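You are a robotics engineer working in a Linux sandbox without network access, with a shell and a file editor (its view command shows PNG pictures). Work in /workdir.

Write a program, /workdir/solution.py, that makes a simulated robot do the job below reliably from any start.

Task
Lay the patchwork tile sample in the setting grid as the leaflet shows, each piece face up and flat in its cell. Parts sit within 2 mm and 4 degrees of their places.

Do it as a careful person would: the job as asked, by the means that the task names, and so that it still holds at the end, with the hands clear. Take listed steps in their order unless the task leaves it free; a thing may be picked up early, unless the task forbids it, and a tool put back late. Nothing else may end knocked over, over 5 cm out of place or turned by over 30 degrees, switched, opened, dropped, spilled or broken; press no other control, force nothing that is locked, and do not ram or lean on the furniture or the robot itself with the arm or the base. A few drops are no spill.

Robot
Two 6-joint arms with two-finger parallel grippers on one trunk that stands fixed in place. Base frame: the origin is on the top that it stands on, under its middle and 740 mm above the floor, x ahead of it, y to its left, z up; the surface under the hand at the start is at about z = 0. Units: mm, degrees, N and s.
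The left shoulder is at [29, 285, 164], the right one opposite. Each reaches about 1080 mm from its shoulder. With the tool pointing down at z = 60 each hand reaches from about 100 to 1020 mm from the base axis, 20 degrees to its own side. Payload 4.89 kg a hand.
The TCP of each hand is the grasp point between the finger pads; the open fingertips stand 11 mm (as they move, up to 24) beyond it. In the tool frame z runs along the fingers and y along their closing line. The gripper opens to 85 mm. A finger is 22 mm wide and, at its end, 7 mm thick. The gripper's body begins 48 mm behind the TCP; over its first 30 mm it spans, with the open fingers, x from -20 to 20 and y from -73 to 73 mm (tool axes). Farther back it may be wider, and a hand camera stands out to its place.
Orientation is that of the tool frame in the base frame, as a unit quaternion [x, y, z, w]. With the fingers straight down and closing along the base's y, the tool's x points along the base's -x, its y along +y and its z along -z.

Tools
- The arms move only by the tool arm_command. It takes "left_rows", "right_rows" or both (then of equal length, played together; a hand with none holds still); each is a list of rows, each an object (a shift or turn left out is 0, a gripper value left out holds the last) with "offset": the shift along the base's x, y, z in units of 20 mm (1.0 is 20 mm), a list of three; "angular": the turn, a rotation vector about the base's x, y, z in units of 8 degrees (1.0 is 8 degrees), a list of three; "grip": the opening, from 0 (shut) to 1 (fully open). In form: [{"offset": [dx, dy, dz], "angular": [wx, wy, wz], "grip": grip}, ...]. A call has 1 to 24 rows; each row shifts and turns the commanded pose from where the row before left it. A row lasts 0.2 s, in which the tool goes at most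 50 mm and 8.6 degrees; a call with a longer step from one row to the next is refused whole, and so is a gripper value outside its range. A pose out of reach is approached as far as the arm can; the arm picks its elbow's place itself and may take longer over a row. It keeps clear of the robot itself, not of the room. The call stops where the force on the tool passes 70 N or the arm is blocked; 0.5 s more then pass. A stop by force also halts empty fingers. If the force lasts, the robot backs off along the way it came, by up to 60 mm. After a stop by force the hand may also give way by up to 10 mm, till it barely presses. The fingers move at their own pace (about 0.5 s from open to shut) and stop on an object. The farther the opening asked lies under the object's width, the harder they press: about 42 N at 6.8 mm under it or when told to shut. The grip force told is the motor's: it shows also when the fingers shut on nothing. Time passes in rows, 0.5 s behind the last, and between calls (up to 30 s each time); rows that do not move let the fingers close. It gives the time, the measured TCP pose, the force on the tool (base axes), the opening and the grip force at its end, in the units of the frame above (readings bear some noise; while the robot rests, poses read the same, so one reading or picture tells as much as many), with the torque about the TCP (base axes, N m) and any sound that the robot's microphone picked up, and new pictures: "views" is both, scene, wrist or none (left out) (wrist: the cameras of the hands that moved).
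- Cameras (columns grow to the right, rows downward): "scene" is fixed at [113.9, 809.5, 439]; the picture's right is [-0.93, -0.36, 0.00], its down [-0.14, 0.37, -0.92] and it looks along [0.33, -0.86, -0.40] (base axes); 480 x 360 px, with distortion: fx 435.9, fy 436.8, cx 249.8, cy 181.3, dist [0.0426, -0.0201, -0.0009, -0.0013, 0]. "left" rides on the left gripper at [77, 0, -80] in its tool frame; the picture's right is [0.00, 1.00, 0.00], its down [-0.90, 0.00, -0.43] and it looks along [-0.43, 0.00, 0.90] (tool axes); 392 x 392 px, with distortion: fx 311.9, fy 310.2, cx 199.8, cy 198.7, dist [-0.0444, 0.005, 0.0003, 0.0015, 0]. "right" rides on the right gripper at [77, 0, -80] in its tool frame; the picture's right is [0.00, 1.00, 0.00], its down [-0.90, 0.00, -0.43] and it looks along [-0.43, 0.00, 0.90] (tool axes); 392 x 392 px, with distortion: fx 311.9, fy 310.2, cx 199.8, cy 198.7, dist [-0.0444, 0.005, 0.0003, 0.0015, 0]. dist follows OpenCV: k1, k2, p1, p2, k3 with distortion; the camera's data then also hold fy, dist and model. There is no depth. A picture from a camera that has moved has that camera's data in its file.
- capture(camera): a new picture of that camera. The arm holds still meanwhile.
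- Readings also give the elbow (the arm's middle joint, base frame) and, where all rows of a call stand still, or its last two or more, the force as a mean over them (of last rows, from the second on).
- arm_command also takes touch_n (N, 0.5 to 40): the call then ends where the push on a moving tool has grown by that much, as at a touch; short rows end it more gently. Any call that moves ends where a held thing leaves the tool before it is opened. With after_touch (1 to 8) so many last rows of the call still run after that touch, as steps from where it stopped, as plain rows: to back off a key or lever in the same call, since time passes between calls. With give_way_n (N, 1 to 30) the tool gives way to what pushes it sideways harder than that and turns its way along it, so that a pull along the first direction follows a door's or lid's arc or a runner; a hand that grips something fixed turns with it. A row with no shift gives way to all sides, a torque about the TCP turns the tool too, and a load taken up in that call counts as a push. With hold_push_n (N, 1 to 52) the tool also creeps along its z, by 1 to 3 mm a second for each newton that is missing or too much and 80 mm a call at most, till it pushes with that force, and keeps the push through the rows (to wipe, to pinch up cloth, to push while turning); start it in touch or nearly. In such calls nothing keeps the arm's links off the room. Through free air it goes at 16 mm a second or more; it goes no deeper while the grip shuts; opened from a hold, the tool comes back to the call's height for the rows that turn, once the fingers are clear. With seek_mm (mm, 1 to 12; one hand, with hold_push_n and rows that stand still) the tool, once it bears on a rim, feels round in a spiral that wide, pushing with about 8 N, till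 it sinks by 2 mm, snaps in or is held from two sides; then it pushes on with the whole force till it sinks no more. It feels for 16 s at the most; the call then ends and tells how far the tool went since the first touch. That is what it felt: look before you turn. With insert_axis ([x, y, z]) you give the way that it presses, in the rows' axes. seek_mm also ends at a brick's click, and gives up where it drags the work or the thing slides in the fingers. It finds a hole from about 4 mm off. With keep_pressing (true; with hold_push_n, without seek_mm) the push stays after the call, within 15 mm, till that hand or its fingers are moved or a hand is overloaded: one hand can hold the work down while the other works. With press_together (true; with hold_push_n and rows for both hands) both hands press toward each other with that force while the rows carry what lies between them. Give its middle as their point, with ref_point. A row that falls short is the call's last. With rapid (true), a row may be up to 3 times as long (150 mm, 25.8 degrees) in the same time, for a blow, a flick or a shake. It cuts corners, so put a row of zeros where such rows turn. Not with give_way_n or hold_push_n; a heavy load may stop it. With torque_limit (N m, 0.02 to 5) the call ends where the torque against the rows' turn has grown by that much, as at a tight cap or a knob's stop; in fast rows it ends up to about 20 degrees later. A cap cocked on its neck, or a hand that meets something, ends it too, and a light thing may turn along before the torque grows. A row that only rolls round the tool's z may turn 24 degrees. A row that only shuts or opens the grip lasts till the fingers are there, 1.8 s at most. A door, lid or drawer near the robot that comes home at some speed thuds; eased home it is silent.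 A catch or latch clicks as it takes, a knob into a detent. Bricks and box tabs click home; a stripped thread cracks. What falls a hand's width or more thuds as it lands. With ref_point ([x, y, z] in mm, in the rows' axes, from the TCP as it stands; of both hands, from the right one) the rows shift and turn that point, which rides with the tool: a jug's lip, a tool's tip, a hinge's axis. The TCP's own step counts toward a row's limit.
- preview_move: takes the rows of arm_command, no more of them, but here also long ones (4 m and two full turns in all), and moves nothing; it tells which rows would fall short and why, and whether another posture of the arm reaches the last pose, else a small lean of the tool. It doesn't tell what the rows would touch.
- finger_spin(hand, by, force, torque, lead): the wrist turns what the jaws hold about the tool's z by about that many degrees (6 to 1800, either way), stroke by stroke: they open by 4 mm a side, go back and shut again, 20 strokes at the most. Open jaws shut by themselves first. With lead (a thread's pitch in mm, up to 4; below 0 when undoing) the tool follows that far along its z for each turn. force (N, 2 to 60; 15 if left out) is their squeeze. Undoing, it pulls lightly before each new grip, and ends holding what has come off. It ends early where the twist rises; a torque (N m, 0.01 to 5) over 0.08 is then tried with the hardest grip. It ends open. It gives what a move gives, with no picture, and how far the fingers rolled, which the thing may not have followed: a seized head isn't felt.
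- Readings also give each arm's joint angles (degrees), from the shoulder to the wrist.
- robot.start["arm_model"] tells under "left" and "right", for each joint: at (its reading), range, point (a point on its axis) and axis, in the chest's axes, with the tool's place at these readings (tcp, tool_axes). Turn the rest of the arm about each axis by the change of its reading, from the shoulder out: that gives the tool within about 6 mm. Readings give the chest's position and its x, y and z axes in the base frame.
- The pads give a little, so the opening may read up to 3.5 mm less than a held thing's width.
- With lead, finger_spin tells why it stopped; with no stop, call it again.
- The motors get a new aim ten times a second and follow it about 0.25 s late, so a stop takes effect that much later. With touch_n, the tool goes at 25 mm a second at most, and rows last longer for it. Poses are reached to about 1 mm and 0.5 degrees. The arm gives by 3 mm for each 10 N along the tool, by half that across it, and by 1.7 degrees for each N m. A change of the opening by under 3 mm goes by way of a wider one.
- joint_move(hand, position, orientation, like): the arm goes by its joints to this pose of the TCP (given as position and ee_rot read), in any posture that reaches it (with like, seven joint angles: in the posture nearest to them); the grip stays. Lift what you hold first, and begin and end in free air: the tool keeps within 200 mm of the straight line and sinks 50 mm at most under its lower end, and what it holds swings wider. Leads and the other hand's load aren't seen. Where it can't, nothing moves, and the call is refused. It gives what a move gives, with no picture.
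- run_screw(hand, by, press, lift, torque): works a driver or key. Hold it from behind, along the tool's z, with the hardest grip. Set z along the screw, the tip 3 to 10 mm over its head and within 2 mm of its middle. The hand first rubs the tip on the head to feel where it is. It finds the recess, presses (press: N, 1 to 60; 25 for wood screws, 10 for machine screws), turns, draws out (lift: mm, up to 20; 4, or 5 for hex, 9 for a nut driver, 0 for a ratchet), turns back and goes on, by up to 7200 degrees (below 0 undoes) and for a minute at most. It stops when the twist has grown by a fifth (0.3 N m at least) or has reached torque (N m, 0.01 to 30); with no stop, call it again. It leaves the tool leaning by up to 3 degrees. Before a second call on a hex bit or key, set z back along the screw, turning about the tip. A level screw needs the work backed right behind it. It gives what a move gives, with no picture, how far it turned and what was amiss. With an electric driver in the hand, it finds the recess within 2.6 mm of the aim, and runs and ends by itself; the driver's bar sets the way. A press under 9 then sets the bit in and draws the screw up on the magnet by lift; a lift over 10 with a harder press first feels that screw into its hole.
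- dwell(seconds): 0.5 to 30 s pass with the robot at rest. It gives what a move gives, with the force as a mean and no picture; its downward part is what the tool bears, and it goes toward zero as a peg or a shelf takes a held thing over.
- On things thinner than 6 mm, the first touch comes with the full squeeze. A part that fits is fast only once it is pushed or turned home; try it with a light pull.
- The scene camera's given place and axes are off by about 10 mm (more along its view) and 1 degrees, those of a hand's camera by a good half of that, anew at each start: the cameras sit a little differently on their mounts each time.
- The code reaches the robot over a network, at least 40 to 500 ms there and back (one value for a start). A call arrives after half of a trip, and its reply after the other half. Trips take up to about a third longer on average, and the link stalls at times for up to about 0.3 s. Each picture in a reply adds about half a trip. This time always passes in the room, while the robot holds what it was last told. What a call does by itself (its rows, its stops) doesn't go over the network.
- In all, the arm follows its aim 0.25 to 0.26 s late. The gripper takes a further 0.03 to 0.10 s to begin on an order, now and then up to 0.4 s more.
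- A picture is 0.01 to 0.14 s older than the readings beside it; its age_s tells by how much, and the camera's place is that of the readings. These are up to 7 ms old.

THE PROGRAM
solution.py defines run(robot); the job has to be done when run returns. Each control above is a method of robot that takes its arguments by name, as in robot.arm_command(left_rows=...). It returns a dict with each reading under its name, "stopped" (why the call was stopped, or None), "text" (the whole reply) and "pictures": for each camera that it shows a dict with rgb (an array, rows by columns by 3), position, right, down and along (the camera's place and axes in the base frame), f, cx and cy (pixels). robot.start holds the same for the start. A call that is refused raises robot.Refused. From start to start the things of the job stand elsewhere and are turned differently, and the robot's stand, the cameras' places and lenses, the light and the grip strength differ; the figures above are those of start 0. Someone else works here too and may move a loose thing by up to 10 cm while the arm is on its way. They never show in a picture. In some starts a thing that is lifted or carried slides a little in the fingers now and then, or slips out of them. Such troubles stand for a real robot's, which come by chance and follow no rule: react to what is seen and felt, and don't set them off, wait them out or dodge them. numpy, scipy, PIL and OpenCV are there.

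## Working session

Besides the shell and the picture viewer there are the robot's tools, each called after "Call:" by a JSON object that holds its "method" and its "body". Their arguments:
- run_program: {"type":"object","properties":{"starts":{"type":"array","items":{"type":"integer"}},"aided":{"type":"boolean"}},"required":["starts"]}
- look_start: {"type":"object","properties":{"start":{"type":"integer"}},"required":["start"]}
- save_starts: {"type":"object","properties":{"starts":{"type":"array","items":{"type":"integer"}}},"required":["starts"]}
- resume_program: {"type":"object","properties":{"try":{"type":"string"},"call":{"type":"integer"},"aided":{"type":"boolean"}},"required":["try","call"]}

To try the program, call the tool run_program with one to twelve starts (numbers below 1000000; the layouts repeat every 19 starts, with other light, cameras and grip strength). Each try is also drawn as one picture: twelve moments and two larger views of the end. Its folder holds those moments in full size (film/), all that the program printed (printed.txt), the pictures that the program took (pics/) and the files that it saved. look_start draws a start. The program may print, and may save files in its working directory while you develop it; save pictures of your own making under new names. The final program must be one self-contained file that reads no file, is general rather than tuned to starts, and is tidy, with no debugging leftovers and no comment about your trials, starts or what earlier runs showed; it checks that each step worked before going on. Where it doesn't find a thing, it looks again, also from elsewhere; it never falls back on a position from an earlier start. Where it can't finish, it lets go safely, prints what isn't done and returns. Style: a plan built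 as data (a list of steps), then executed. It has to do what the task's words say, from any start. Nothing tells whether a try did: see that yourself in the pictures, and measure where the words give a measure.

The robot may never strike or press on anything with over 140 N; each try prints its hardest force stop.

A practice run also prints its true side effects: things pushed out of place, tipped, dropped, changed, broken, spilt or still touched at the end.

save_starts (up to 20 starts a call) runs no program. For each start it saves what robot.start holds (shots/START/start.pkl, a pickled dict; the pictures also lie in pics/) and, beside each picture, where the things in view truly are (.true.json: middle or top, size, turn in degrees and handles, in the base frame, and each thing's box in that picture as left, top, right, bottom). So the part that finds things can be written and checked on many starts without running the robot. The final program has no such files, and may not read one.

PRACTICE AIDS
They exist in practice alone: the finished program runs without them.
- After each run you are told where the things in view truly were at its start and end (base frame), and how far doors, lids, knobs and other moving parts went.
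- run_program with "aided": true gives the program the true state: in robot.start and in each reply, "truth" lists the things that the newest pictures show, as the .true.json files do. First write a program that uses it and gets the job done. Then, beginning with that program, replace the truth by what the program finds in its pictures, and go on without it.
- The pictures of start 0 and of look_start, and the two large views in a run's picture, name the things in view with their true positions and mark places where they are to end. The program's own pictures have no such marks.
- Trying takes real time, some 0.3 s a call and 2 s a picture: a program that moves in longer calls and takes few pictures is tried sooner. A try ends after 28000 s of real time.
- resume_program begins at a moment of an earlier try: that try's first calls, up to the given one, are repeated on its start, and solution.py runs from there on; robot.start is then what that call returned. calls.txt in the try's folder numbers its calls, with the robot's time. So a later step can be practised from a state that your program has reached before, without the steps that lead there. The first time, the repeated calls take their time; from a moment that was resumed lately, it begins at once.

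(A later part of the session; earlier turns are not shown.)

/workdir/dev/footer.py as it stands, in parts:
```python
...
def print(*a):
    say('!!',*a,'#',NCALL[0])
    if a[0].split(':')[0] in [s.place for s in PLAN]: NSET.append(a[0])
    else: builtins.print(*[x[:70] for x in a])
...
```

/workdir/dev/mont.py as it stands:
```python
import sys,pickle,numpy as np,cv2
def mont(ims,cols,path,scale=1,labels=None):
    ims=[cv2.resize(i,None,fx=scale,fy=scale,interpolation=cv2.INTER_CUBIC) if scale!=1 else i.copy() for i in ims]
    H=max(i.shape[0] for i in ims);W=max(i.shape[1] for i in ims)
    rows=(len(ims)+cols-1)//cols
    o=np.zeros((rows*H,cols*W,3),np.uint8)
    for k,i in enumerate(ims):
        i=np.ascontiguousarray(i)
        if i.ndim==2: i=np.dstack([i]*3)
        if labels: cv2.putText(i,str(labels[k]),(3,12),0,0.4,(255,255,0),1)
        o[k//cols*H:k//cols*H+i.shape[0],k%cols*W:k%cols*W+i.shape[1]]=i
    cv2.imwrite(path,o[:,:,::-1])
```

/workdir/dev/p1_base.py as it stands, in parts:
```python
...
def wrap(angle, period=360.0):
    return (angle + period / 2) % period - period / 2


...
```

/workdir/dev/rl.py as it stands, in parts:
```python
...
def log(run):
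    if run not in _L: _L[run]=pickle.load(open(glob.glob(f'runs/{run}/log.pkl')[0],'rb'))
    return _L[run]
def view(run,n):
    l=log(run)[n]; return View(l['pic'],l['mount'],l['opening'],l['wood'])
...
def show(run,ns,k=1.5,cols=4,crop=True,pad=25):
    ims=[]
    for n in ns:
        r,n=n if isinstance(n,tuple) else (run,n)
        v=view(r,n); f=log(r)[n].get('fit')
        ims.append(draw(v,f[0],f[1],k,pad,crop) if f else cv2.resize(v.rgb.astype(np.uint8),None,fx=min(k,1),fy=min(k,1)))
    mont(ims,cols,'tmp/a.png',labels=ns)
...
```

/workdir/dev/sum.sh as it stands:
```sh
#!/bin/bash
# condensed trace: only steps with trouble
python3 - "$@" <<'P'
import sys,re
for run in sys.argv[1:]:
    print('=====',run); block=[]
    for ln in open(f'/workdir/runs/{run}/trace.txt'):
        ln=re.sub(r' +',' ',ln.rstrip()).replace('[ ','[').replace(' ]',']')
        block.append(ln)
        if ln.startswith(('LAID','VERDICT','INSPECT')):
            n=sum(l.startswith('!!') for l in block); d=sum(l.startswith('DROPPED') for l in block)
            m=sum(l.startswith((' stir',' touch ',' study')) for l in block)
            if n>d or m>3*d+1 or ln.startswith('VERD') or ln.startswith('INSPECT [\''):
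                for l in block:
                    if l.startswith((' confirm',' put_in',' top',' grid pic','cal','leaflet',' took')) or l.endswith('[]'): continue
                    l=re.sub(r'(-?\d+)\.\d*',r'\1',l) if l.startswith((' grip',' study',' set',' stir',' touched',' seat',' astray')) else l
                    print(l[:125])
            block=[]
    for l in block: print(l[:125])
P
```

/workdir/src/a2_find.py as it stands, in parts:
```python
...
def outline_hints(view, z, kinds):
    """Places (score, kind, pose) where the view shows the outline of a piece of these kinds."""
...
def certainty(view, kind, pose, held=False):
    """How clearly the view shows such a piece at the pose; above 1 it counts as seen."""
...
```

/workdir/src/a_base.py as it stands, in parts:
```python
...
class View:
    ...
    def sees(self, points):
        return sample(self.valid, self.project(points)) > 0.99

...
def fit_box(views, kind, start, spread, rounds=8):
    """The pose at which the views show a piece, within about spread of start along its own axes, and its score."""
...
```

View /workdir/tmp/a.png

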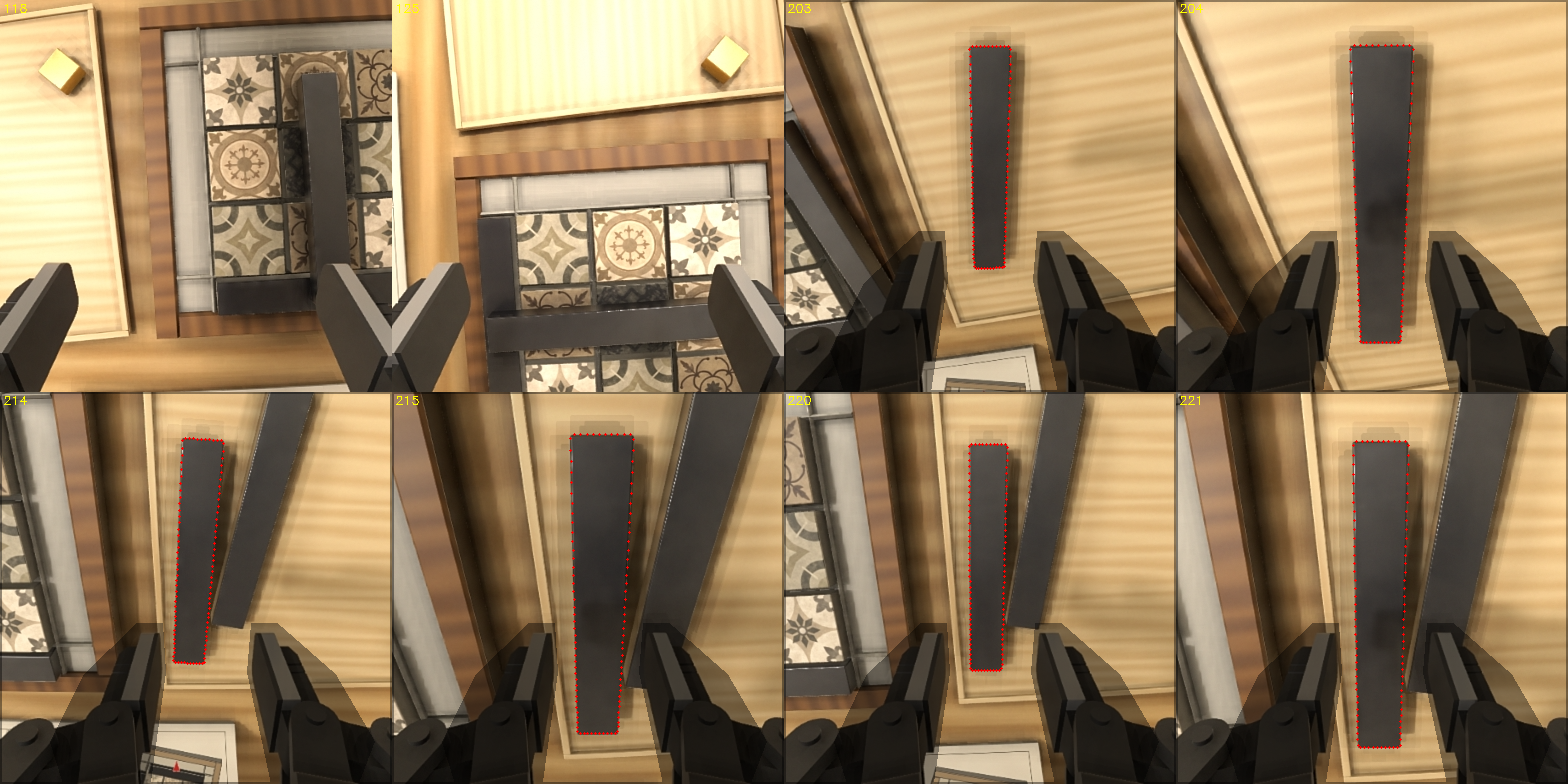

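```bash
cd /workdir && export OMP_NUM_THREADS=1 OPENBLAS_NUM_THREADS=1 && sed -n 135,436p src/a_base.py
```

```text
        self.picture, self.opening, self.wood = picture, opening, wood
        self.rgb = np.asarray(picture['rgb'], np.float32)
        given = np.array([picture['right'], picture['down'], picture['along']]).T
        self.tool_axes = Rotation.from_matrix(given).as_matrix() @ CAMERA_AXES.T
        self.tool_place = np.array(picture['position'], float) - self.tool_axes @ CAMERA_IN_TOOL
        self.images = {}
        self.set_mount(mount)
        self.mask_fingers()

    def set_mount(self, mount):
        self.place = self.tool_place + self.tool_axes @ (CAMERA_IN_TOOL + mount[:3])
        self.axes = self.tool_axes @ Rotation.from_rotvec(mount[3:], degrees=True).as_matrix() @ CAMERA_AXES

    def mask_fingers(self):
        self.valid = np.zeros(self.rgb.shape[:2], np.float32)
        self.valid[2:-2, 2:-2] = 1
        half, tip = self.opening / 2, finger_reach(self.opening) + 1
        outline = [(half - 1, tip), (half + 9, tip), (half + 20, tip - 30), (half + 20, -30), (half - 1, -30)]
        for side in (-1, 1):
            points = np.array([(x, side * y, z) for x in (-12, 12) for y, z in outline])
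            uv = self.project(points @ self.tool_axes.T + self.tool_place)
            cv2.fillConvexPoly(self.valid, cv2.convexHull(np.int32(uv)), 0)

    def project(self, points):
        local = np.float32(points - self.place) @ np.float32(self.axes)
        depth = np.maximum(local[..., 2], 1.0)
        x, y = np.clip(local[..., 0] / depth, -1.5, 1.5), np.clip(local[..., 1] / depth, -1.5, 1.5)
        lens = self.picture
        k1, k2, p1, p2, k3 = map(float, lens.get('dist', np.zeros(5)))
        r = x * x + y * y
        gain = 1 + r * (k1 + r * (k2 + r * k3))
        return np.stack([lens['f'] * (x * gain + 2 * p1 * x * y + p2 * (r + 2 * x * x)) + lens['cx'],
                         lens.get('fy', lens['f']) * (y * gain + p1 * (r + 2 * y * y) + 2 * p2 * x * y)
                         + lens['cy']], -1)

    def sees(self, points):
        return sample(self.valid, self.project(points)) > 0.99

    def pixels_per_mm(self, point):
        return self.picture['f'] / np.linalg.norm(point - self.place)

    def footprint(self, z):
        """Where the line of sight meets the level z, and how far off that is."""
        distance = (z - self.place[2]) / self.axes[2, 2]
        return self.place + self.axes[:, 2] * distance, distance

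    def at_level(self, points, z):
        """Where the lines of sight through the points meet the level z."""
        return self.place + (points - self.place) * (z - self.place[2]) / (points[..., 2:] - self.place[2])

    def smooth(self, blur):
        blur = max(0.5, round(blur * 4) / 4)
        if blur not in self.images:
            self.images[blur] = cv2.GaussianBlur(self.rgb, (0, 0), blur)
        return self.images[blur]

    def tints(self, blur):
        """Blueness and greenness, which shadows hardly change."""
        return np.log(self.smooth(blur) + 12) @ np.float32([[-1, -0.5], [0, 1], [1, -0.5]])

    def slopes(self, blur):
        """Gradients of relative brightness and of the tints, to the right and downward."""
        if ('slopes', blur) not in self.images:
            grey, level = self.smooth(blur).mean(2), self.smooth(8).mean(2) + 30
            tints = 2.5 * self.tints(blur + 0.25)
            self.images['slopes', blur] = [np.dstack([1.7 * cv2.Sobel(grey, cv2.CV_32F, k, 1 - k) / level,
                                                     cv2.Sobel(tints, cv2.CV_32F, k, 1 - k)]) for k in (1, 0)]
        return self.images['slopes', blur]

    def edge_strength(self, lines, blur):
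        """Mean contrast across each line of points (..., n, 3), and the share of it that is in view."""
        uv = self.project(lines)
        run = uv[..., -1:, :] - uv[..., :1, :]
        run = (run / (np.linalg.norm(run, axis=-1, keepdims=True) + 1e-6)).astype(np.float32)
        right, down = (sample(slope, uv) for slope in self.slopes(blur))
        across = right * run[..., 1:] - down * run[..., :1]
        along = right * run[..., :1] + down * run[..., 1:]
        contrast = np.sqrt(np.einsum('...i,...i', across, across)) - 0.7 * np.sqrt(np.einsum('...i,...i', along, along))
        seen = sample(self.valid, uv)
        return (np.sqrt(np.maximum(contrast, 0)) * seen).sum(-1) / (seen.sum(-1) + 1), seen.mean(-1)


# ------------------------------------------------------------------ pieces

def face_of(digits):
    quarter = np.zeros((12, 12), np.float32)
    quarter[np.triu_indices(12)] = list(map(int, digits))
    face = np.pad(np.maximum(quarter, quarter.T), (0, 12), mode='symmetric')
    return (face - face.mean()) / face.std()


FACES = {kind: face_of(digits) for kind, digits in PATTERNS.items()}
FACE_STEP = 2.0
FACE_POINTS = lattice(*[(np.arange(24) - 11.5) * FACE_STEP] * 2)
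FACE_BLUR = np.exp(-np.subtract.outer(np.arange(24), np.arange(24)) ** 2 / 8).astype(np.float32)


def placed(points, poses):
    """The points of a body at each of the poses: (poses, ..., 3)."""
    moved = points.reshape(-1, 3) @ axes_of(poses[:, 3:]).transpose(0, 2, 1) + poses[:, None, :3]
    return moved.reshape((len(poses),) + points.shape)


@cache
def box_edges(size, inset=0.2):
    """A box's edges as lines of points about its top's middle, and the outward normals of the faces at each.

    Long edges come in several parts; those of the top come first.
    """
    half, lines, normals = np.array(size) / 2 - [inset, inset, 0], [], []
    for axis, first, second, side in ((0, 1, 2, 1), (1, 0, 2, 1), (0, 1, 2, -1), (1, 0, 2, -1),
                                      (2, 0, 1, 1), (2, 0, 1, -1)):
        parts = 4 if size[axis] > 100 else 1
        for part in np.split(np.linspace(-1, 1, 10 * parts) * (half[axis] - 1.5), parts):
            for sign in (-1, 1):
                normals.append([sign * np.eye(3)[first], side * np.eye(3)[second]])
                lines.append(np.outer(part, np.eye(3)[axis]) + (np.sum(normals[-1], 0) - UP) * half)
    return np.array(lines), np.array(normals)


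def top_outline(size, inset=0.2):
    lines, normals = box_edges(size, inset)
    return lines[normals[:, 1, 2] > 0]


def sights(view, points, poses):
    """Directions to the camera from the points of a body at each of the poses, in the body's axes."""
    sight = np.einsum('pi,pij->pj', view.place - poses[:, :3], axes_of(poses[:, 3:]))[:, None] - points
    return sight / np.linalg.norm(sight, axis=-1, keepdims=True)


def edge_weights(view, size, poses):
    """How well the view can show each edge of a box at each of the poses, and tell it from the others."""
    lines, normals = box_edges(size)
    facing = np.einsum('efi,pei->pef', normals, sights(view, lines.mean(1), poses))
    parting = (facing * (np.abs(normals[:, ::-1]) @ size)).max(-1) * view.pixels_per_mm(poses[0, :3])
    length = np.linalg.norm(lines[:, -1] - lines[:, 0], axis=1) * np.linalg.norm(facing, axis=-1)
    weights = np.clip(parting / 3 - 0.6, 0, 1) * np.clip(length / 10 - 0.4, 0, 1)
    weights[:, normals[:, 1, 2] <= 0] /= 2
    weights[:, ~normals[:, :, 0].any(1)] /= 2 if size[0] > 100 else 1
    return weights


def detail(faces, seen):
    """The local contrast in sampled faces, which is free of broad shadows."""
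    def local(values):
        return FACE_BLUR @ (values * seen) @ FACE_BLUR / (FACE_BLUR @ seen @ FACE_BLUR + 1e-3)
    faces = faces - local(faces)
    return seen * faces / np.sqrt(local(faces ** 2) + 0.002)


def face_match(view, kind, poses, blur=1.0):
    """Correlation of a tile's pattern with what the view shows at each pose."""
    uv = view.project(placed(FACE_POINTS, poses))
    seen = sample(view.valid, uv)
    shown = detail(np.log(sample(view.smooth(blur * view.pixels_per_mm(poses[0, :3]))[..., 1], uv) + 10), seen)
    face = detail(0.3 * FACES[kind], np.ones_like(seen[0]))
    return (shown * face).sum((1, 2)) / np.sqrt((shown ** 2).sum((1, 2)) * (seen * face ** 2).sum((1, 2)) + 1)


def overhang(view, size, poses):
    """How unlike the face of a plain piece the view is just inside its outline, at each pose."""
    inset = round(max(1.2, 2.2 / view.pixels_per_mm(poses[0, :3])), 1)
    outlines = np.array([top_outline(size, inset), top_outline(size, min(inset + 7, size[1] / 2))])
    uv = view.project(placed(outlines, poses))
    colours, seen = np.log(sample(view.smooth(0.5), uv) + 12), sample(view.valid, uv).min(1)
    unlike = np.minimum(np.abs(colours[:, 0] - colours[:, 1]).mean(-1), 0.5)
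    return ((unlike * seen).sum(-1) / (seen.sum(-1) + 1)).mean(-1)


def box_score(views, kind, around, blur):
    """A function that tells how well poses close to the given one explain the views."""
    edges = []
    for view in views:
        weights = edge_weights(view, SIZES[kind], around[None])[0]
        lines, weights = box_edges(SIZES[kind])[0][weights > 0], weights[weights > 0]
        weights = weights * np.clip(2 * view.sees(placed(lines, around[None])[0]).mean(1) - 0.5, 0, 1)
        edges.append((lines, weights / (weights.sum() + 1e-3), sights(view, np.zeros(3), around[None])[0, 0, 2] > 0.25))

    def score(poses):
        total = 0
        for view, (lines, weights, face) in zip(views, edges):
            total = total + np.log(1 + 5 * view.edge_strength(placed(lines, poses), blur)[0]) @ weights
            if face and kind in FACES:
                total = total + 3 * face_match(view, kind, poses, max(1.0, 0.6 * blur))
            elif face and kind == 'strip':
                total = total - 2.5 * overhang(view, SIZES[kind], poses)
        return total / len(views)
    return score


def fit_box(views, kind, start, spread, rounds=8):
    """The pose at which the views show a piece, within about spread of start along its own axes, and its score."""
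    steps = np.diag(np.array(spread, float))
    steps[:3, :3] = steps[:3, :3] @ turn_z(start[3]).T
    shift = np.zeros(6)
    for blur, width in ((2.0, 1.0), (0.8, 0.35)):
        likeness = box_score(views, kind, start + shift @ steps, blur)
        shift, score = search(lambda trials: likeness(start + trials @ steps) - 0.008 * (trials ** 2).sum(1),
                              shift, width, rounds)
    return start + shift @ steps, score


# ------------------------------------------------------------------ grid

def find_grid(view):
    """Rough place (score, x, y, yaw) of the grey floor within its brown frame."""
    centre, distance = view.footprint(GRID_FLOOR)
    step, best = 2.5, (0.0, 0.0, 0.0, 0.0)
    ticks = step * np.arange(-round(distance * 0.7 / step), round(distance * 0.7 / step) + 1)
    greyness = np.log(view.rgb + 12) @ np.float32([-1, -0.5, 2])
    for yaw in np.arange(-44, 45, 2.0):
        points = lattice(ticks, ticks) @ turn_z(yaw).T + centre
        image, seen = sample(greyness, view.project(points)), view.sees(points).astype(np.float32)
        lines = []
        for axis in (0, 1):
            rise = np.roll(image, -2, axis) - np.roll(image, 2, axis)
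            rise = np.clip(rise, -0.8, 0.8) * np.roll(seen, -2, axis) * np.roll(seen, 2, axis)
            lines.append(cv2.GaussianBlur(cv2.blur(rise, (1, 81) if axis else (81, 1)), (0, 0), 1))
        for half in round(GRID_INNER / step) + np.arange(-3, 4):
            sides = [sign * np.roll(lines[axis], sign * half, axis) for axis in (0, 1) for sign in (-1, 1)]
            score = (np.mean(sides, 0) + np.min(sides, 0)) / 2
            peak = np.unravel_index(score.argmax(), score.shape)
            best = max(best, (score[peak], points[peak][0], points[peak][1], yaw))
    return best


def follow_grid(before, start, after):
    """The grid's place in the view after, by the look of its frame at the place start in the view before."""
    def looks(view, grids, blur):
        poses = np.c_[grids[:, :2], np.full(len(grids), GRID_TOP), grids[:, 2], np.zeros((len(grids), 2))]
        uv = view.project(placed(frame[::1 if blur < 2 else 5], poses))
        colours = np.log(sample(view.smooth(blur), uv) + 12)
        grey = colours.mean(-1, keepdims=True)
        marks = 3 * (colours - grey) + grey - grey.mean(2, keepdims=True)
        return marks, sample(view.valid, uv).min(-1)

    def score(grids, blur):
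        (known, shown), (marks, seen) = looks(before, start[None], blur), looks(after, grids, blur)
        alike = np.maximum(0, 1 - np.abs(marks - known).mean((2, 3)) / 0.25)
        return (alike * seen * shown).mean(1) / np.maximum((seen * shown).mean(1), 0.35)

    side = lattice(np.linspace(-120, 120, 40), GRID_OUTER + np.array([-12, -7, -3, -1, 1, 3]))
    frame = np.vstack([side @ turn_z(90 * k) for k in range(4)])
    shifts = np.arange(-104, 105, 4)
    trials = start + np.array([(x, y, yaw) for x in shifts for y in shifts for yaw in range(-14, 15, 2)])
    grid = trials[np.concatenate([score(part, 2) for part in np.array_split(trials, 20)]).argmax()]
    return search(lambda grids: score(grids, 1), grid, np.array([1.5, 1.5, 0.7]), 10)


def floor_rim(grid):
    """Points along the line where the grid's floor meets its frame, and the outward direction at each."""
    along = np.linspace(-104, 104, 53)
    along = along[np.abs(np.abs(along) - 81) > 4]
    turns = [turn_z(grid[2] + 90 * k) for k in range(4)]
    points = np.vstack([lattice([GRID_INNER], along)[0] @ turn.T for turn in turns])
    return points + [grid[0], grid[1], GRID_FLOOR], np.repeat([turn[:, 0] for turn in turns], len(along), 0)


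def trace_rim(view, grid, reach):
    """Which points of the floor's rim the view shows, their pixels and the rim's normal there."""
    points, outward = floor_rim(grid)
    uv = view.project(points)
    run = view.project(points + np.cross(outward, UP)) - uv
    run /= np.linalg.norm(run, axis=1, keepdims=True) + 1e-9
    normal = run[:, ::-1] * [-1, 1]
    normal *= np.sign(((view.project(points + outward) - uv) * normal).sum(1, keepdims=True))
    offsets = np.arange(-reach, reach + 0.1, 0.5)
    probes = uv[:, None] + offsets[:, None] * normal[:, None]
    blue = view.smooth(0.75)[..., 2]
    fall = np.mean([sample(blue, probes + (k * run - normal / 2)[:, None])
                    - sample(blue, probes + (k * run + normal / 2)[:, None]) for k in (-1.3, 0, 1.3)], 0)
    peak = fall[:, 1:-1].argmax(1) + 1
    before, top, after = (fall[np.arange(len(peak)), peak + k] for k in (-1, 0, 1))
    offset = offsets[peak] + 0.25 * (before - after) / np.minimum(before - 2 * top + after, -1e-6)
    inside = ((view.place - points) * outward).sum(1) < 0
    found = inside & (sample(view.valid, probes).min(1) > 0.99) & (top > 4) & (top >= np.maximum(before, after))
    return found, (uv + offset[:, None] * normal)[found], normal[found]


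def adjust(views, mount, grid, reaches):
    """Fits the camera's mount and the grid's place to the floor's rim; also gives the median miss in pixels."""
    def misses(x):
        points = floor_rim(x[6:])[0]
        parts = [x[:3] / 30, x[3:6] / 3]
        for view, (found, uv, normal) in zip(views, traces):
            view.set_mount(x[:6])
            parts.append(((view.project(points[found]) - uv) * normal).sum(1))
        return np.concatenate(parts)

    def slopes(x):
        return np.transpose([(misses(x + step) - misses(x - step)) / 0.1 for step in 0.05 * np.eye(9)])

    x = np.r_[mount, grid]
    for reach in reaches:
        traces = [trace_rim(view, x[6:], reach) for view in views]
        x = least_squares(misses, x, slopes, loss='soft_l1', f_scale=0.3, ftol=1e-4).x
        left = np.abs(misses(x))
        for view in views:
            view.mask_fingers()
    return x[:6], x[6:], np.median(left) if len(left) > 60 * len(views) else np.inf
```

```bash
cd /workdir && export OMP_NUM_THREADS=1 OPENBLAS_NUM_THREADS=1 && python3 - <<'P'
import sys; sys.path.insert(0,'dev')
from rl import *
L=log('028_start3')
t=[t for t in L[117]['truth'] if 'strip' in t['name'] and t['centre'][2]>35]; print(t)
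c=t[0]['centre']; p=np.r_[c[0],c[1],c[2]+7,t[0]['yaw']+90,0,0]
for n in range(117,150):
    v=view('028_start3',n)
    if not v.sees(p[:3]): continue
    q=fit_box([v],'strip',p,[1.5,1.5,3,1,0,0],rounds=5)[0]
    hs=sorted(outline_hints(v,46,['strip']),key=lambda h:-h[0])
    rank=[(i,round(float(h[0]),2)) for i,h in enumerate(hs) if np.hypot(*(h[2]-p)[:2])<8 and abs(wrap(h[2][3]-p[3],180))<5][:1]
    print(n,L[n]['tag'][-1],q.round(1),round(float(certainty(v,'strip',q)),2),round(float(certainty(v,'strip',q,held=True)),2),rank,len(hs))
show('028_start3',[110,117,126,127],k=1,cols=4,crop=False)
P
```

```text
[{'name': 'border strip', 'centre': [371.0, -56.0, 39.0], 'size': [24.0, 158.0, 14.0], 'yaw': -89.0, 'tilt': 0, 'foot_top_z': [32.0, 46.0]}]
117 check_grid [370.9 -55.9  45.7   0.6   0.    0. ] 1.46 1.58 [(0, 0.36)] 2682
118 sightings [371.  -55.7  45.8   0.9   0.    0. ] 1.47 1.49 [] 1506
119 study [370.9 -55.7  47.5   0.8   0.    0. ] 0.0 1.5 [] 731
120 study [370.8 -55.3  45.1   0.7   0.    0. ] 1.01 1.43 [(14, 0.31)] 1311
121 study [370.9 -54.9  44.9   0.7   0.    0. ] 1.49 1.52 [] 1280
122 study [370.9 -55.4  46.2   0.8   0.    0. ] 1.49 1.51 [] 1057
123 study [370.6 -55.7  45.2   0.6   0.    0. ] 1.41 1.44 [(8, 0.33)] 1550
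124 study [371.4 -55.7  45.6   0.8   0.    0. ] 1.49 1.55 [(41, 0.28)] 1915
125 sightings [372.1 -55.9  46.8   0.7   0.    0. ] 1.54 1.6 [] 1071
126 sightings [370.5 -55.8  46.    0.8   0.    0. ] 1.45 1.45 [] 1380
137 sightings [371.8 -56.1  46.6   0.7   0.    0. ] 1.52 1.56 [] 2168
138 sightings [371.  -56.4  46.3   1.2   0.    0. ] 1.24 1.41 [] 1413
149 sightings [373.6 -56.7  45.3   0.7   0.    0. ] 1.2 1.69 [] 1732
```

View /workdir/tmp/a.png

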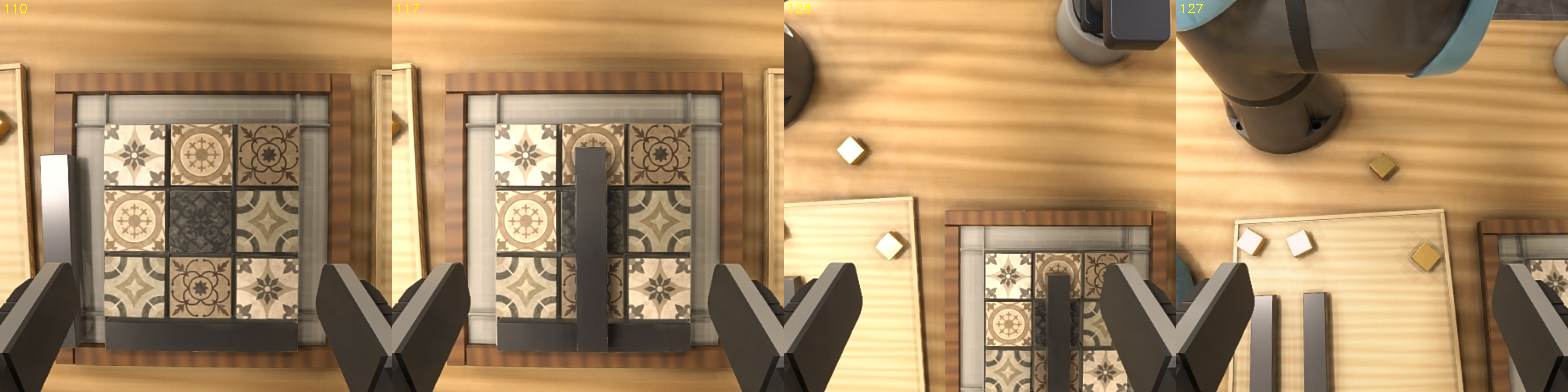

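```bash
cd /workdir && export OMP_NUM_THREADS=1 OPENBLAS_NUM_THREADS=1 && for s in 7 1 5 9 16; do echo == $s; grep -A2 -E "set down.*doubt True" runs/028_start$s/trace.txt | grep -v -E "grid pic|^--" | sed -E 's/ +/ /g; s/\[ /[/g; s/ \]/]/g' | cut -c1-130; done; dev/sum.sh 028_start7 028_start1 | grep -v -E "strangers|study-side|changes" | cut -c1-118 | head -130
```

```text
== 7
 set down [139.5 38.3 22.6 60.1 -3.4 -44.9] tool [63.6 0.1 45.] doubt True
 study strip True [152.8 31.6 14. 59.8 -0. 1.6] 1.0 pic 146 err [-0.4 0.7 -0. -0.2]
== 1
== 5
== 9
 set down [215.9 -199.3 19.9 58.1 -0.1 -0.2] tool [28.4 40. 0.] doubt True
 study corner True [215.9 -199.6 19.9 57.5 -2.2 0.6] 1.0 pic 142 err [-0. 0.7 -0.1 0.5]
== 16
 set down [601.9 -481.5 17.9 -165.4 -0.1 45.1] tool [14.6 0.1 44.9] doubt True
 study strip True [605.1 -496.2 13.7 -165.6 0. -0.8] 1.0 pic 98 err [0.1 -0.1 -0.3 0.4] TILT 180
===== 028_start7
 grip strip right [382 -405 30 -0 0 0] turn 0 shift 0 open 37 sq True room 18 cost 0 legs 2 # 360
DROPPED strip [376.6 -290.7]
!! left border: the strip piece slipped from the fingers # 373
 study strip True [338 -257 34 -0 -0 58] 1 pic 82 err [-39 46 19 -1] TILT 154
 touch strip -18.5
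 study strip True [377 -295 17 0 -0 -30] 1 pic 85 err [-0 -0 -0 -0] TILT 154
 touch strip 1.8
 study strip True [377 -295 17 0 0 -27] 1 pic 88 err [-0 -0 0 0] TILT 156
 touch strip 1.8
 stir [378 -294 43 0 0 0] [447 -294 43 0 0 0]
 drag strip [70. 0.1 0. 0. 0. 0.]
 study strip True [402 -294 16 -0 -0 -21] 1 pic 92 err [-0 0 -0 -0] TILT 157
 touch strip 2.5
 stir [401 -294 43 0 -0 0] [441 -294 42 0 0 0]
 drag strip [40. -0.1 0. 0. 0. 0.]
 study strip True [402 -294 17 -0 0 -21] 1 pic 96 err [-0 -0 -0 -0] TILT 157
 touch strip 2.2
 stir [403 -294 43 0 -0 0] [442 -294 43 0 0 0]
 drag strip [40. -0.1 0. 0. 0. 0.]
 study strip True [403 -295 17 -0 0 -19] 1 pic 100 err [-0 0 -0 -0] TILT 157
 touch strip 2.0
 stir [404 -294 42 -0 -0 -0] [443 -294 42 -0 -0 -0]
 drag strip [40. -0.2 0. 0. 0. 0.]
 study strip True [404 -295 17 -0 0 -20] 1 pic 104 err [0 0 -0 -0] TILT 158
 grip strip right [404 -295 29 -0 0 0] turn 0 shift 0 open 34 sq False room -10 cost 67 legs 1 # 498
 touched [404 -295 29 -0 0 0] [405 -295 46 0 0 0] stopped in row 2 (right hand): the force on the tool changed by as m
!! left border: the fingers do not get down beside the strip piece # 501
 study strip True [403 -295 17 -0 -0 -26] 1 pic 108 err [-0 -0 0 -0] TILT 158
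 touch strip 1.7
 stir [404 -295 43 -0 -0 -0] [443 -294 42 -0 0 -0]
 drag strip [40. -0.2 0. 0. 0. 0.]
 study strip True [405 -295 17 -0 0 -21] 1 pic 112 err [0 -0 -0 0] TILT 158
 touch strip 1.9
 stir [405 -295 43 -0 -0 -0] [445 -295 42 -0 0 -0]
 drag strip [40. -0.4 0. 0. 0. 0.]
 study strip True [406 -296 17 -0 0 -20] 1 pic 116 err [-0 -0 -0 0] TILT 158
 grip strip right [406 -296 29 -0 0 0] turn 0 shift 0 open 34 sq False room -10 cost 66 legs 1 # 554
 touched [406 -296 29 -0 0 0] [408 -296 46 -0 0 -0] stopped in row 2 (right hand): the force on the tool changed by as
!! left border: the fingers do not get down beside the strip piece # 557
 study strip True [405 -296 17 -0 -0 -21] 1 pic 120 err [-0 -0 -0 0] TILT 158
 touch strip 2.1
 stir [405 -295 42 -0 -0 -0] [444 -295 37 -0 -0 -0]
 drag strip [40. -0.3 0. 0. 0. 0.]
 study strip True [432 -298 14 -0 0 0] 1 pic 124 err [-0 -0 0 0] TILT 180
 grip strip right [492 -299 26 -0 0 0] turn 0 shift 60 open 37 sq False room 5 cost 13 legs 2 # 593
 touched [492 -299 25 -0 0 0] [492 -298 31 -0 0 0] stopped in row 5 (right hand): the force on the tool changed by as 
 set down [179 -54 17 -90 0 0] tool [-90 0 0] doubt False
 grip strip right [179 -54 28 90 0 0] turn 180 shift 0 open 37 sq True room 18 cost 0 legs 1 # 612
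DROPPED strip wild [260. -56.5]
!! left border: the strip piece slipped from the fingers # 626
 study strip True [252 -191 28 89 3 -33] 1 pic 135 err [55 -179 3 -0] TILT 96
 touch strip -9.8
 study strip True [196 -7 19 53 -4 -94] 0 pic 139 err [0 0 0 -36] TILT 96
 touch strip 0.7
 study strip True [195 -7 18 53 -4 -95] 0 pic 142 err [0 -0 0 -36] TILT 96
 grip strip right [199 -12 43 53 0 0] turn 0 shift 0 open 29 sq False room 72 cost 11 legs 1 # 681
 set down [139 38 22 60 -3 -44] tool [63 0 45] doubt True
 study strip True [152 31 14 59 -0 1] 1 pic 146 err [-0 0 -0 -0]
 grip strip right [152 31 25 59 0 0] turn 0 shift 0 open 37 sq True room 66 cost 0 legs 1 # 707
DROPPED strip wild [180.8 19.3]
!! left border: the strip piece slipped from the fingers # 722
 study strip True [176 11 19 52 -3 -2] 1 pic 153 err [-0 -0 0 0] TILT 5
 touch strip 0.8
 grip strip right [176 11 31 52 0 0] turn 0 shift 0 open 38 sq True room 36 cost 0 legs 1 # 745
DROPPED strip [272. -23.7]
!! left border: the strip piece slipped from the fingers # 758
 study strip True [263 -9 21 8 -2 17] 1 pic 160 err [-0 0 0 -0] TILT 18
 touch strip 1.3
 study strip True [263 -9 20 8 -2 15] 1 pic 163 err [-0 0 0 -0] TILT 18
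 grip strip right [323 -0 35 8 0 0] turn 0 shift 60 open 34 sq False room 3 cost 16 legs 1 # 790
 touched [323 -0 35 8 0 0] [323 -0 39 8 0 0] stopped in row 5 (right hand): the force on the tool changed by as much a
!! left border: the fingers did not close on the strip piece alone # 796
 study strip True [264 -12 20 6 -1 18] 1 pic 167 err [0 -0 0 -0] TILT 18
 grip strip right [205 -18 34 6 10 0] turn 0 shift -60 open 40 sq False room 3 cost 30 legs 1 # 811
 set down [144 8 17 60 0 0] tool [60 10 -0] doubt False
 grip strip right [144 8 28 60 0 0] turn 0 shift 0 open 37 sq True room 61 cost 0 legs 1 # 827
 astray right [158 4 107 55 0 -45] [159 4 104 55 -0 -42] None
!! left border: the right arm stopped short (None) # 839
 set down [143 9 17 60 0 0] tool [60 -0 -0] doubt False
 grip strip right [143 9 28 60 0 0] turn 0 shift 0 open 37 sq True room 62 cost 0 legs 1 # 850
 seat pic 175 [350 -59 32 0 0 0] 1 err [0 0 0 0]
LAID left border t 2269 # 874
!! All pieces are laid. # 1091
VERDICT [] [1.3 0. 1.]
===== 028_start1
 grip diamond left [659 457 25 -25 0 0] turn -90 shift 0 open 63 sq True room 129 cost 4 legs 3 # 155
!! middle row, left: the diamond piece is not where it was # 160
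 study diamond True [608 483 14 64 0 -0] 1 pic 50 err [0 -0 0 0]
 touch diamond -0.3
 grip diamond left [608 483 23 -25 0 0] turn -90 shift 0 open 63 sq True room 72 cost 0 legs 3 # 200
 seat pic 54 [349 99 32 0 0 0] 1 err [-0 0 0 0]
LAID middle row, left t 573 # 224
 grip strip right [381 -321 30 -0 0 0] turn 0 shift 0 open 37 sq True room 65 cost 0 legs 2 # 628
DROPPED strip [260.2 44.4]
!! near border: the strip piece slipped from the fingers # 640
 study strip True [351 -51 43 1 9 -1] 1 pic 132 err [-0 -2 11 1]
 touch strip -11.2
 study strip True [253 44 34 89 0 -43] 1 pic 136 err [-0 -0 -1 -0] TILT 43
 touch strip -0.6
 study strip True [256 44 35 90 1 -8] 1 pic 139 err [-0 -0 1 0] TILT 13
 seat pic 140 [255 45 34 90 0 0] 1 err [-2 0 0 -0] TILT 13
 stir [255 44 58 90 -0 -0] [253 44 58 90 -0 0]
 seat pic 142 [255 45 35 90 0 0] 1 err [-2 0 1 0] TILT 13
 stir [254 45 58 90 0 -0] [253 45 58 90 -0 0]
 seat pic 144 [256 45 34 89 0 -14] 1 err [-0 0 0 -0] TILT 13
 stir [255 44 58 -90 0 -0] [253 43 57 -90 0 -0]
 seat pic 146 [255 45 35 90 0 0] 1 err [-2 0 1 0] TILT 13
 stir [254 45 58 90 0 -0] [255 42 58 90 -0 0]
 study strip True [257 44 36 90 1 -8] 1 pic 150 err [0 -0 2 0] TILT 13
 seat pic 151 [255 45 35 90 0 0] 1 err [-2 -0 1 0] TILT 13
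 stir [254 44 58 90 0 -0] [254 41 58 90 0 0]
 study strip True [256 44 35 90 1 -6] 1 pic 155 err [-0 -0 1 0] TILT 13
 grip strip right [257 9 48 90 0 0] turn 0 shift -35 open 32 sq False room 196 cost 43 legs 1 # 775
 touched [257 9 48 90 0 0] [258 9 55 90 0 0] stopped in row 4 (right hand): the force on the tool changed by as much a
!! near border: the fingers did not close on the strip piece alone # 780
 study strip True [255 44 35 90 1 -7] 1 pic 159 err [-1 -0 2 0] TILT 13
 seat pic 160 [254 44 34 89 0 0] 1 err [-3 -0 0 -0] TILT 13
 stir [255 45 58 90 0 0] [254 43 58 90 -0 0]
 seat pic 162 [256 45 34 89 1 -13] 1 err [-0 0 0 -0] TILT 13
 stir [254 45 58 -89 -0 -0] [253 42 57 -89 0 -0]
 study strip True [257 44 36 90 1 -9] 1 pic 166 err [0 -0 2 0] TILT 13
 seat pic 167 [255 44 34 90 0 0] 1 err [-2 -0 0 0] TILT 13
 stir [254 45 58 90 0 -0] [254 42 58 89 -0 0]
 study strip True [256 44 36 90 1 -9] 1 pic 171 err [-0 -0 2 0] TILT 13
 grip strip right [257 11 53 90 10 0] turn 0 shift -35 open 33 sq False room 196 cost 57 legs 1 # 852
 touched [257 11 53 90 10 0] [257 11 56 90 10 -0] stopped in row 5 (right hand): the force on the tool changed by as m
!! near border: the fingers did not close on the strip piece alone # 857
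!! near border: the strip piece may be elsewhere # 862
 study strip False [376 -312 14 177 0 0] 0 pic 182 err [26 -262 -18 -2]
```

```bash
cd /workdir && dev/sum.sh 028_start1 | grep -v -E "strangers|study-side|changes" | cut -c1-118 | tail -n +44 | head -40; python3 - <<'P'
import sys; sys.path.insert(0,'dev')
from rl import *
show('028_start1',[137,139,140,148,150,165,169,171],k=1,cols=4,crop=False)
P
```

```text
!! near border: the strip piece may be elsewhere # 862
 study strip False [376 -312 14 177 0 0] 0 pic 182 err [26 -262 -18 -2]
 study strip False [362 -257 14 -179 0 0] 0 pic 185 err [12 -207 -18 0]
 study strip True [253 44 32 88 -1 -11] 0 pic 188 err [-1 -0 -1 -0] TILT 12
 touch strip 1.7
 study strip True [254 45 35 89 1 -10] 0 pic 191 err [-0 1 1 0] TILT 12
 seat pic 192 [253 44 33 89 0 0] 1 err [-2 0 -0 0] TILT 12
 stir [254 45 58 90 0 -0] [255 46 55 90 0 -0]
 seat pic 194 [254 44 31 89 0 0] 1 err [-0 -0 -0 -0]
LAID near border t 2354 # 950
 study corner True [253 -55 36 -46 -2 -2] 1 pic 219 err [0 0 -0 0] TILT 5
 touch corner 0.9
 stir [253 -55 61 -46 -0 -0] [254 -49 58 -89 -0 0]
 drag corner [1.5 6.1 0. -43.2 0. 0.]
 study corner True [255 -50 31 180 1 -1] 1 pic 223 err [-0 0 -0 -0]
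 seat pic 224 [255 -50 31 -0 0 0] 2 err [-1 -0 -0 -0]
LAID near right corner t 2686 # 1133
!! All pieces are laid. # 1151
VERDICT [('far left corner', array([189.4, 0. , 1.]))] [1.8 0. 1.]
```

View /workdir/tmp/a.png

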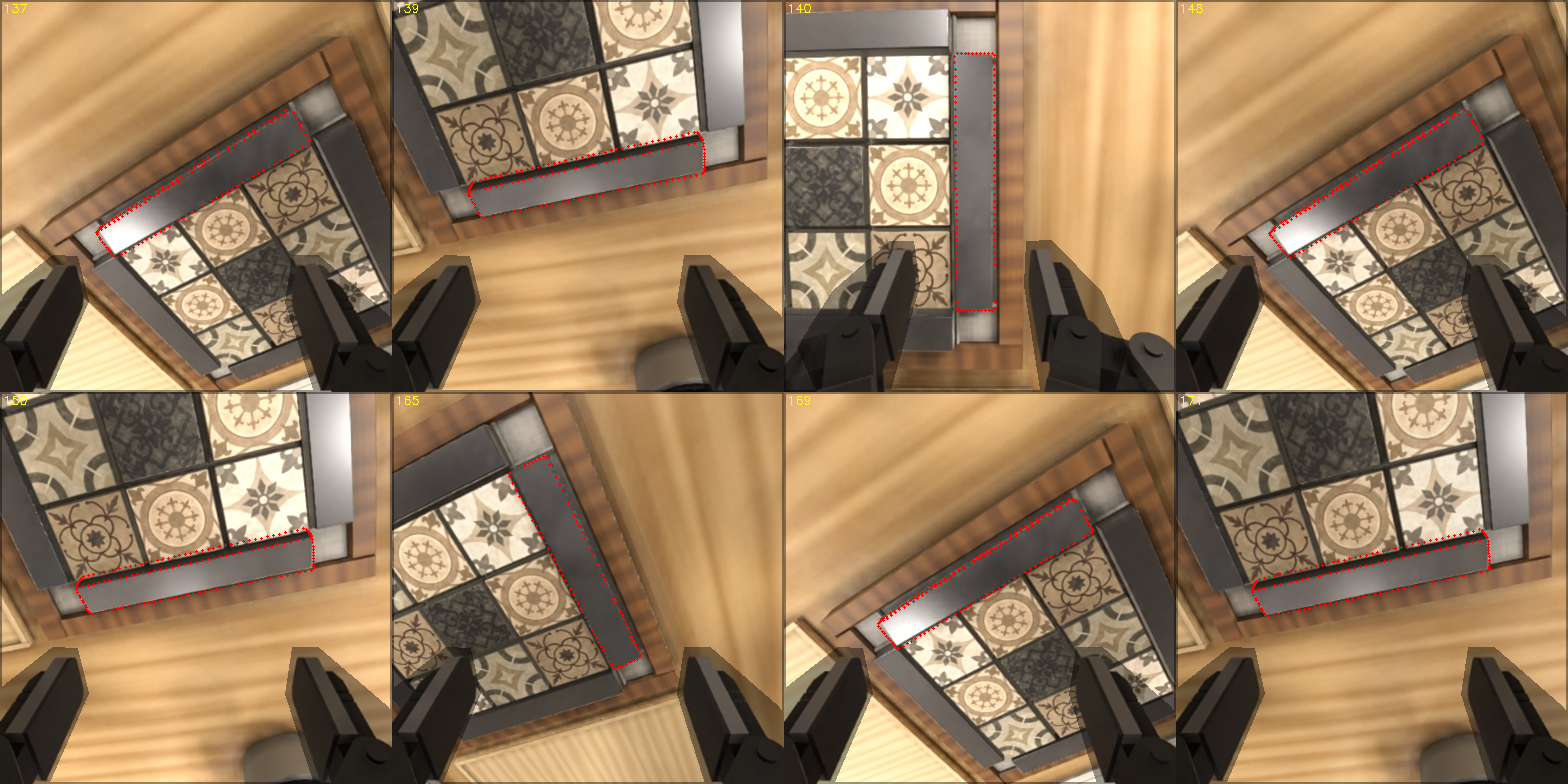

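```bash
cd /workdir && export OMP_NUM_THREADS=1 OPENBLAS_NUM_THREADS=1 && grep -c " stir" runs/02[456]_*/trace.txt | tr '\n' ' '; echo; grep -h -B3 -A4 " stir" runs/02[456]_*/trace.txt | sed -E 's/ +/ /g; s/\[ /[/g; s/ \]/]/g' | cut -c1-130 | head -60
```

```text
runs/024_start19/trace.txt:0 runs/024_start20/trace.txt:2 runs/024_start21/trace.txt:0 runs/024_start22/trace.txt:0 runs/024_start23/trace.txt:0 runs/025_start24/trace.txt:0 runs/025_start25/trace.txt:2 runs/025_start26/trace.txt:0 runs/025_start27/trace.txt:0 runs/025_start28/trace.txt:0 runs/025_start29/trace.txt:0 runs/025_start30/trace.txt:1 runs/026_start31/trace.txt:0 runs/026_start32/trace.txt:0 runs/026_start33/trace.txt:0 runs/026_start34/trace.txt:0 runs/026_start35/trace.txt:0 runs/026_start36/trace.txt:0 runs/026_start37/trace.txt:0 
LAID left border t 1078 # 466
 top 20.0
 touch strip 1.9
 stir [380.5 -263.9 43.8 0.3 -0.1 -0.1] [380.7 -230.2 44.1 0.3 -0.1 -0.2]
 drag strip [-0.2 35. 0. 0. 0. 0.]
 grid pic 89 [-0.11, 0.47, 0.07] 0.85
 study strip True [382.3 -231.4 19.9 0.9 -0.1 1.1] 1.73 pic 92 
 grip strip right [382.3 -231.4 31.8 0.9 0. 0.] turn 0 shift 0 open 37 sq True room 17 cost 0.4 legs 1 # 486
--
LAID right border t 1229 # 509
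 top 19.9
 touch strip 1.3
 stir [381.5 -321.6 43.7 0.3 -0.2 -0.1] [381.6 -340.2 43.9 0.3 -0.2 0.1]
 drag strip [0.1 -20. 0. 0. 0. 0.]
 grid pic 97 [-0.15, 0.12, 0.05] 0.84
 study strip True [382.2 -338.7 19.7 -2.2 0.1 -1.1] 1.73 pic 100 
 grip strip right [382.2 -338.7 31.6 -2.2 0. 0.] turn 0 shift 0 open 37 sq True room 10 cost 0.4 legs 1 # 529
--
LAID left border t 1077 # 415
 top 19.9
 touch strip 0.4
 stir [385.8 -268.2 43.7 -0.3 0. 0.1] [386.5 -235.4 43.8 -0.3 -0.1 -0.1]
 drag strip [0. 35. 0. 0. 0. 0.]
 grid pic 82 [0.16, 0.41, 0.02] 0.83
 study strip True [386.7 -237.3 19.6 0. 0. 1.7] 1.6 pic 85 
 grip strip right [386.7 -237.3 31.5 0. 0. 0.] turn 0 shift 0 open 37 sq True room 15 cost 0.5 legs 1 # 435
--
LAID right border t 1220 # 460
 top 20.0
 touch strip 0.8
 stir [384.7 -325.9 43.8 -0. 0.1 -0.3] [385.1 -345.5 43.7 0. 0. -0.2]
 drag strip [-0.1 -20. 0. 0. 0. 0.]
 grid pic 90 [0.15, 0.6, 0.08] 0.81
 study strip True [386.7 -343.5 19.3 -1.4 -0.1 1.8] 1.64 pic 93 
 grip strip right [386.7 -343.5 31.2 -1.4 0. 0.] turn 0 shift 0 open 31 sq True room 5 cost 0.5 legs 1 # 480
--
 put_in pic 36 [403.9 146.7 54.5 0. 0.8 0.] 1.63 inhand [-2. 0.1 10.6] 
 seat pic 37 [405.4 143.6 33.8 3.5 0.7 -5.2] 1.71 
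 top 34.3
 stir [404.3 145.3 58.1 0.2 -0.2 0.1] [402.4 146.7 55.7 -3. 0.1 0.2]
 grid pic 38 [0.35, -0.2, -0.04] 0.93
 seat pic 39 [404. 144.4 32.2 -0.1 0. 0.] 1.71 
 top 31.8
LAID far row, middle t 511 # 149
```

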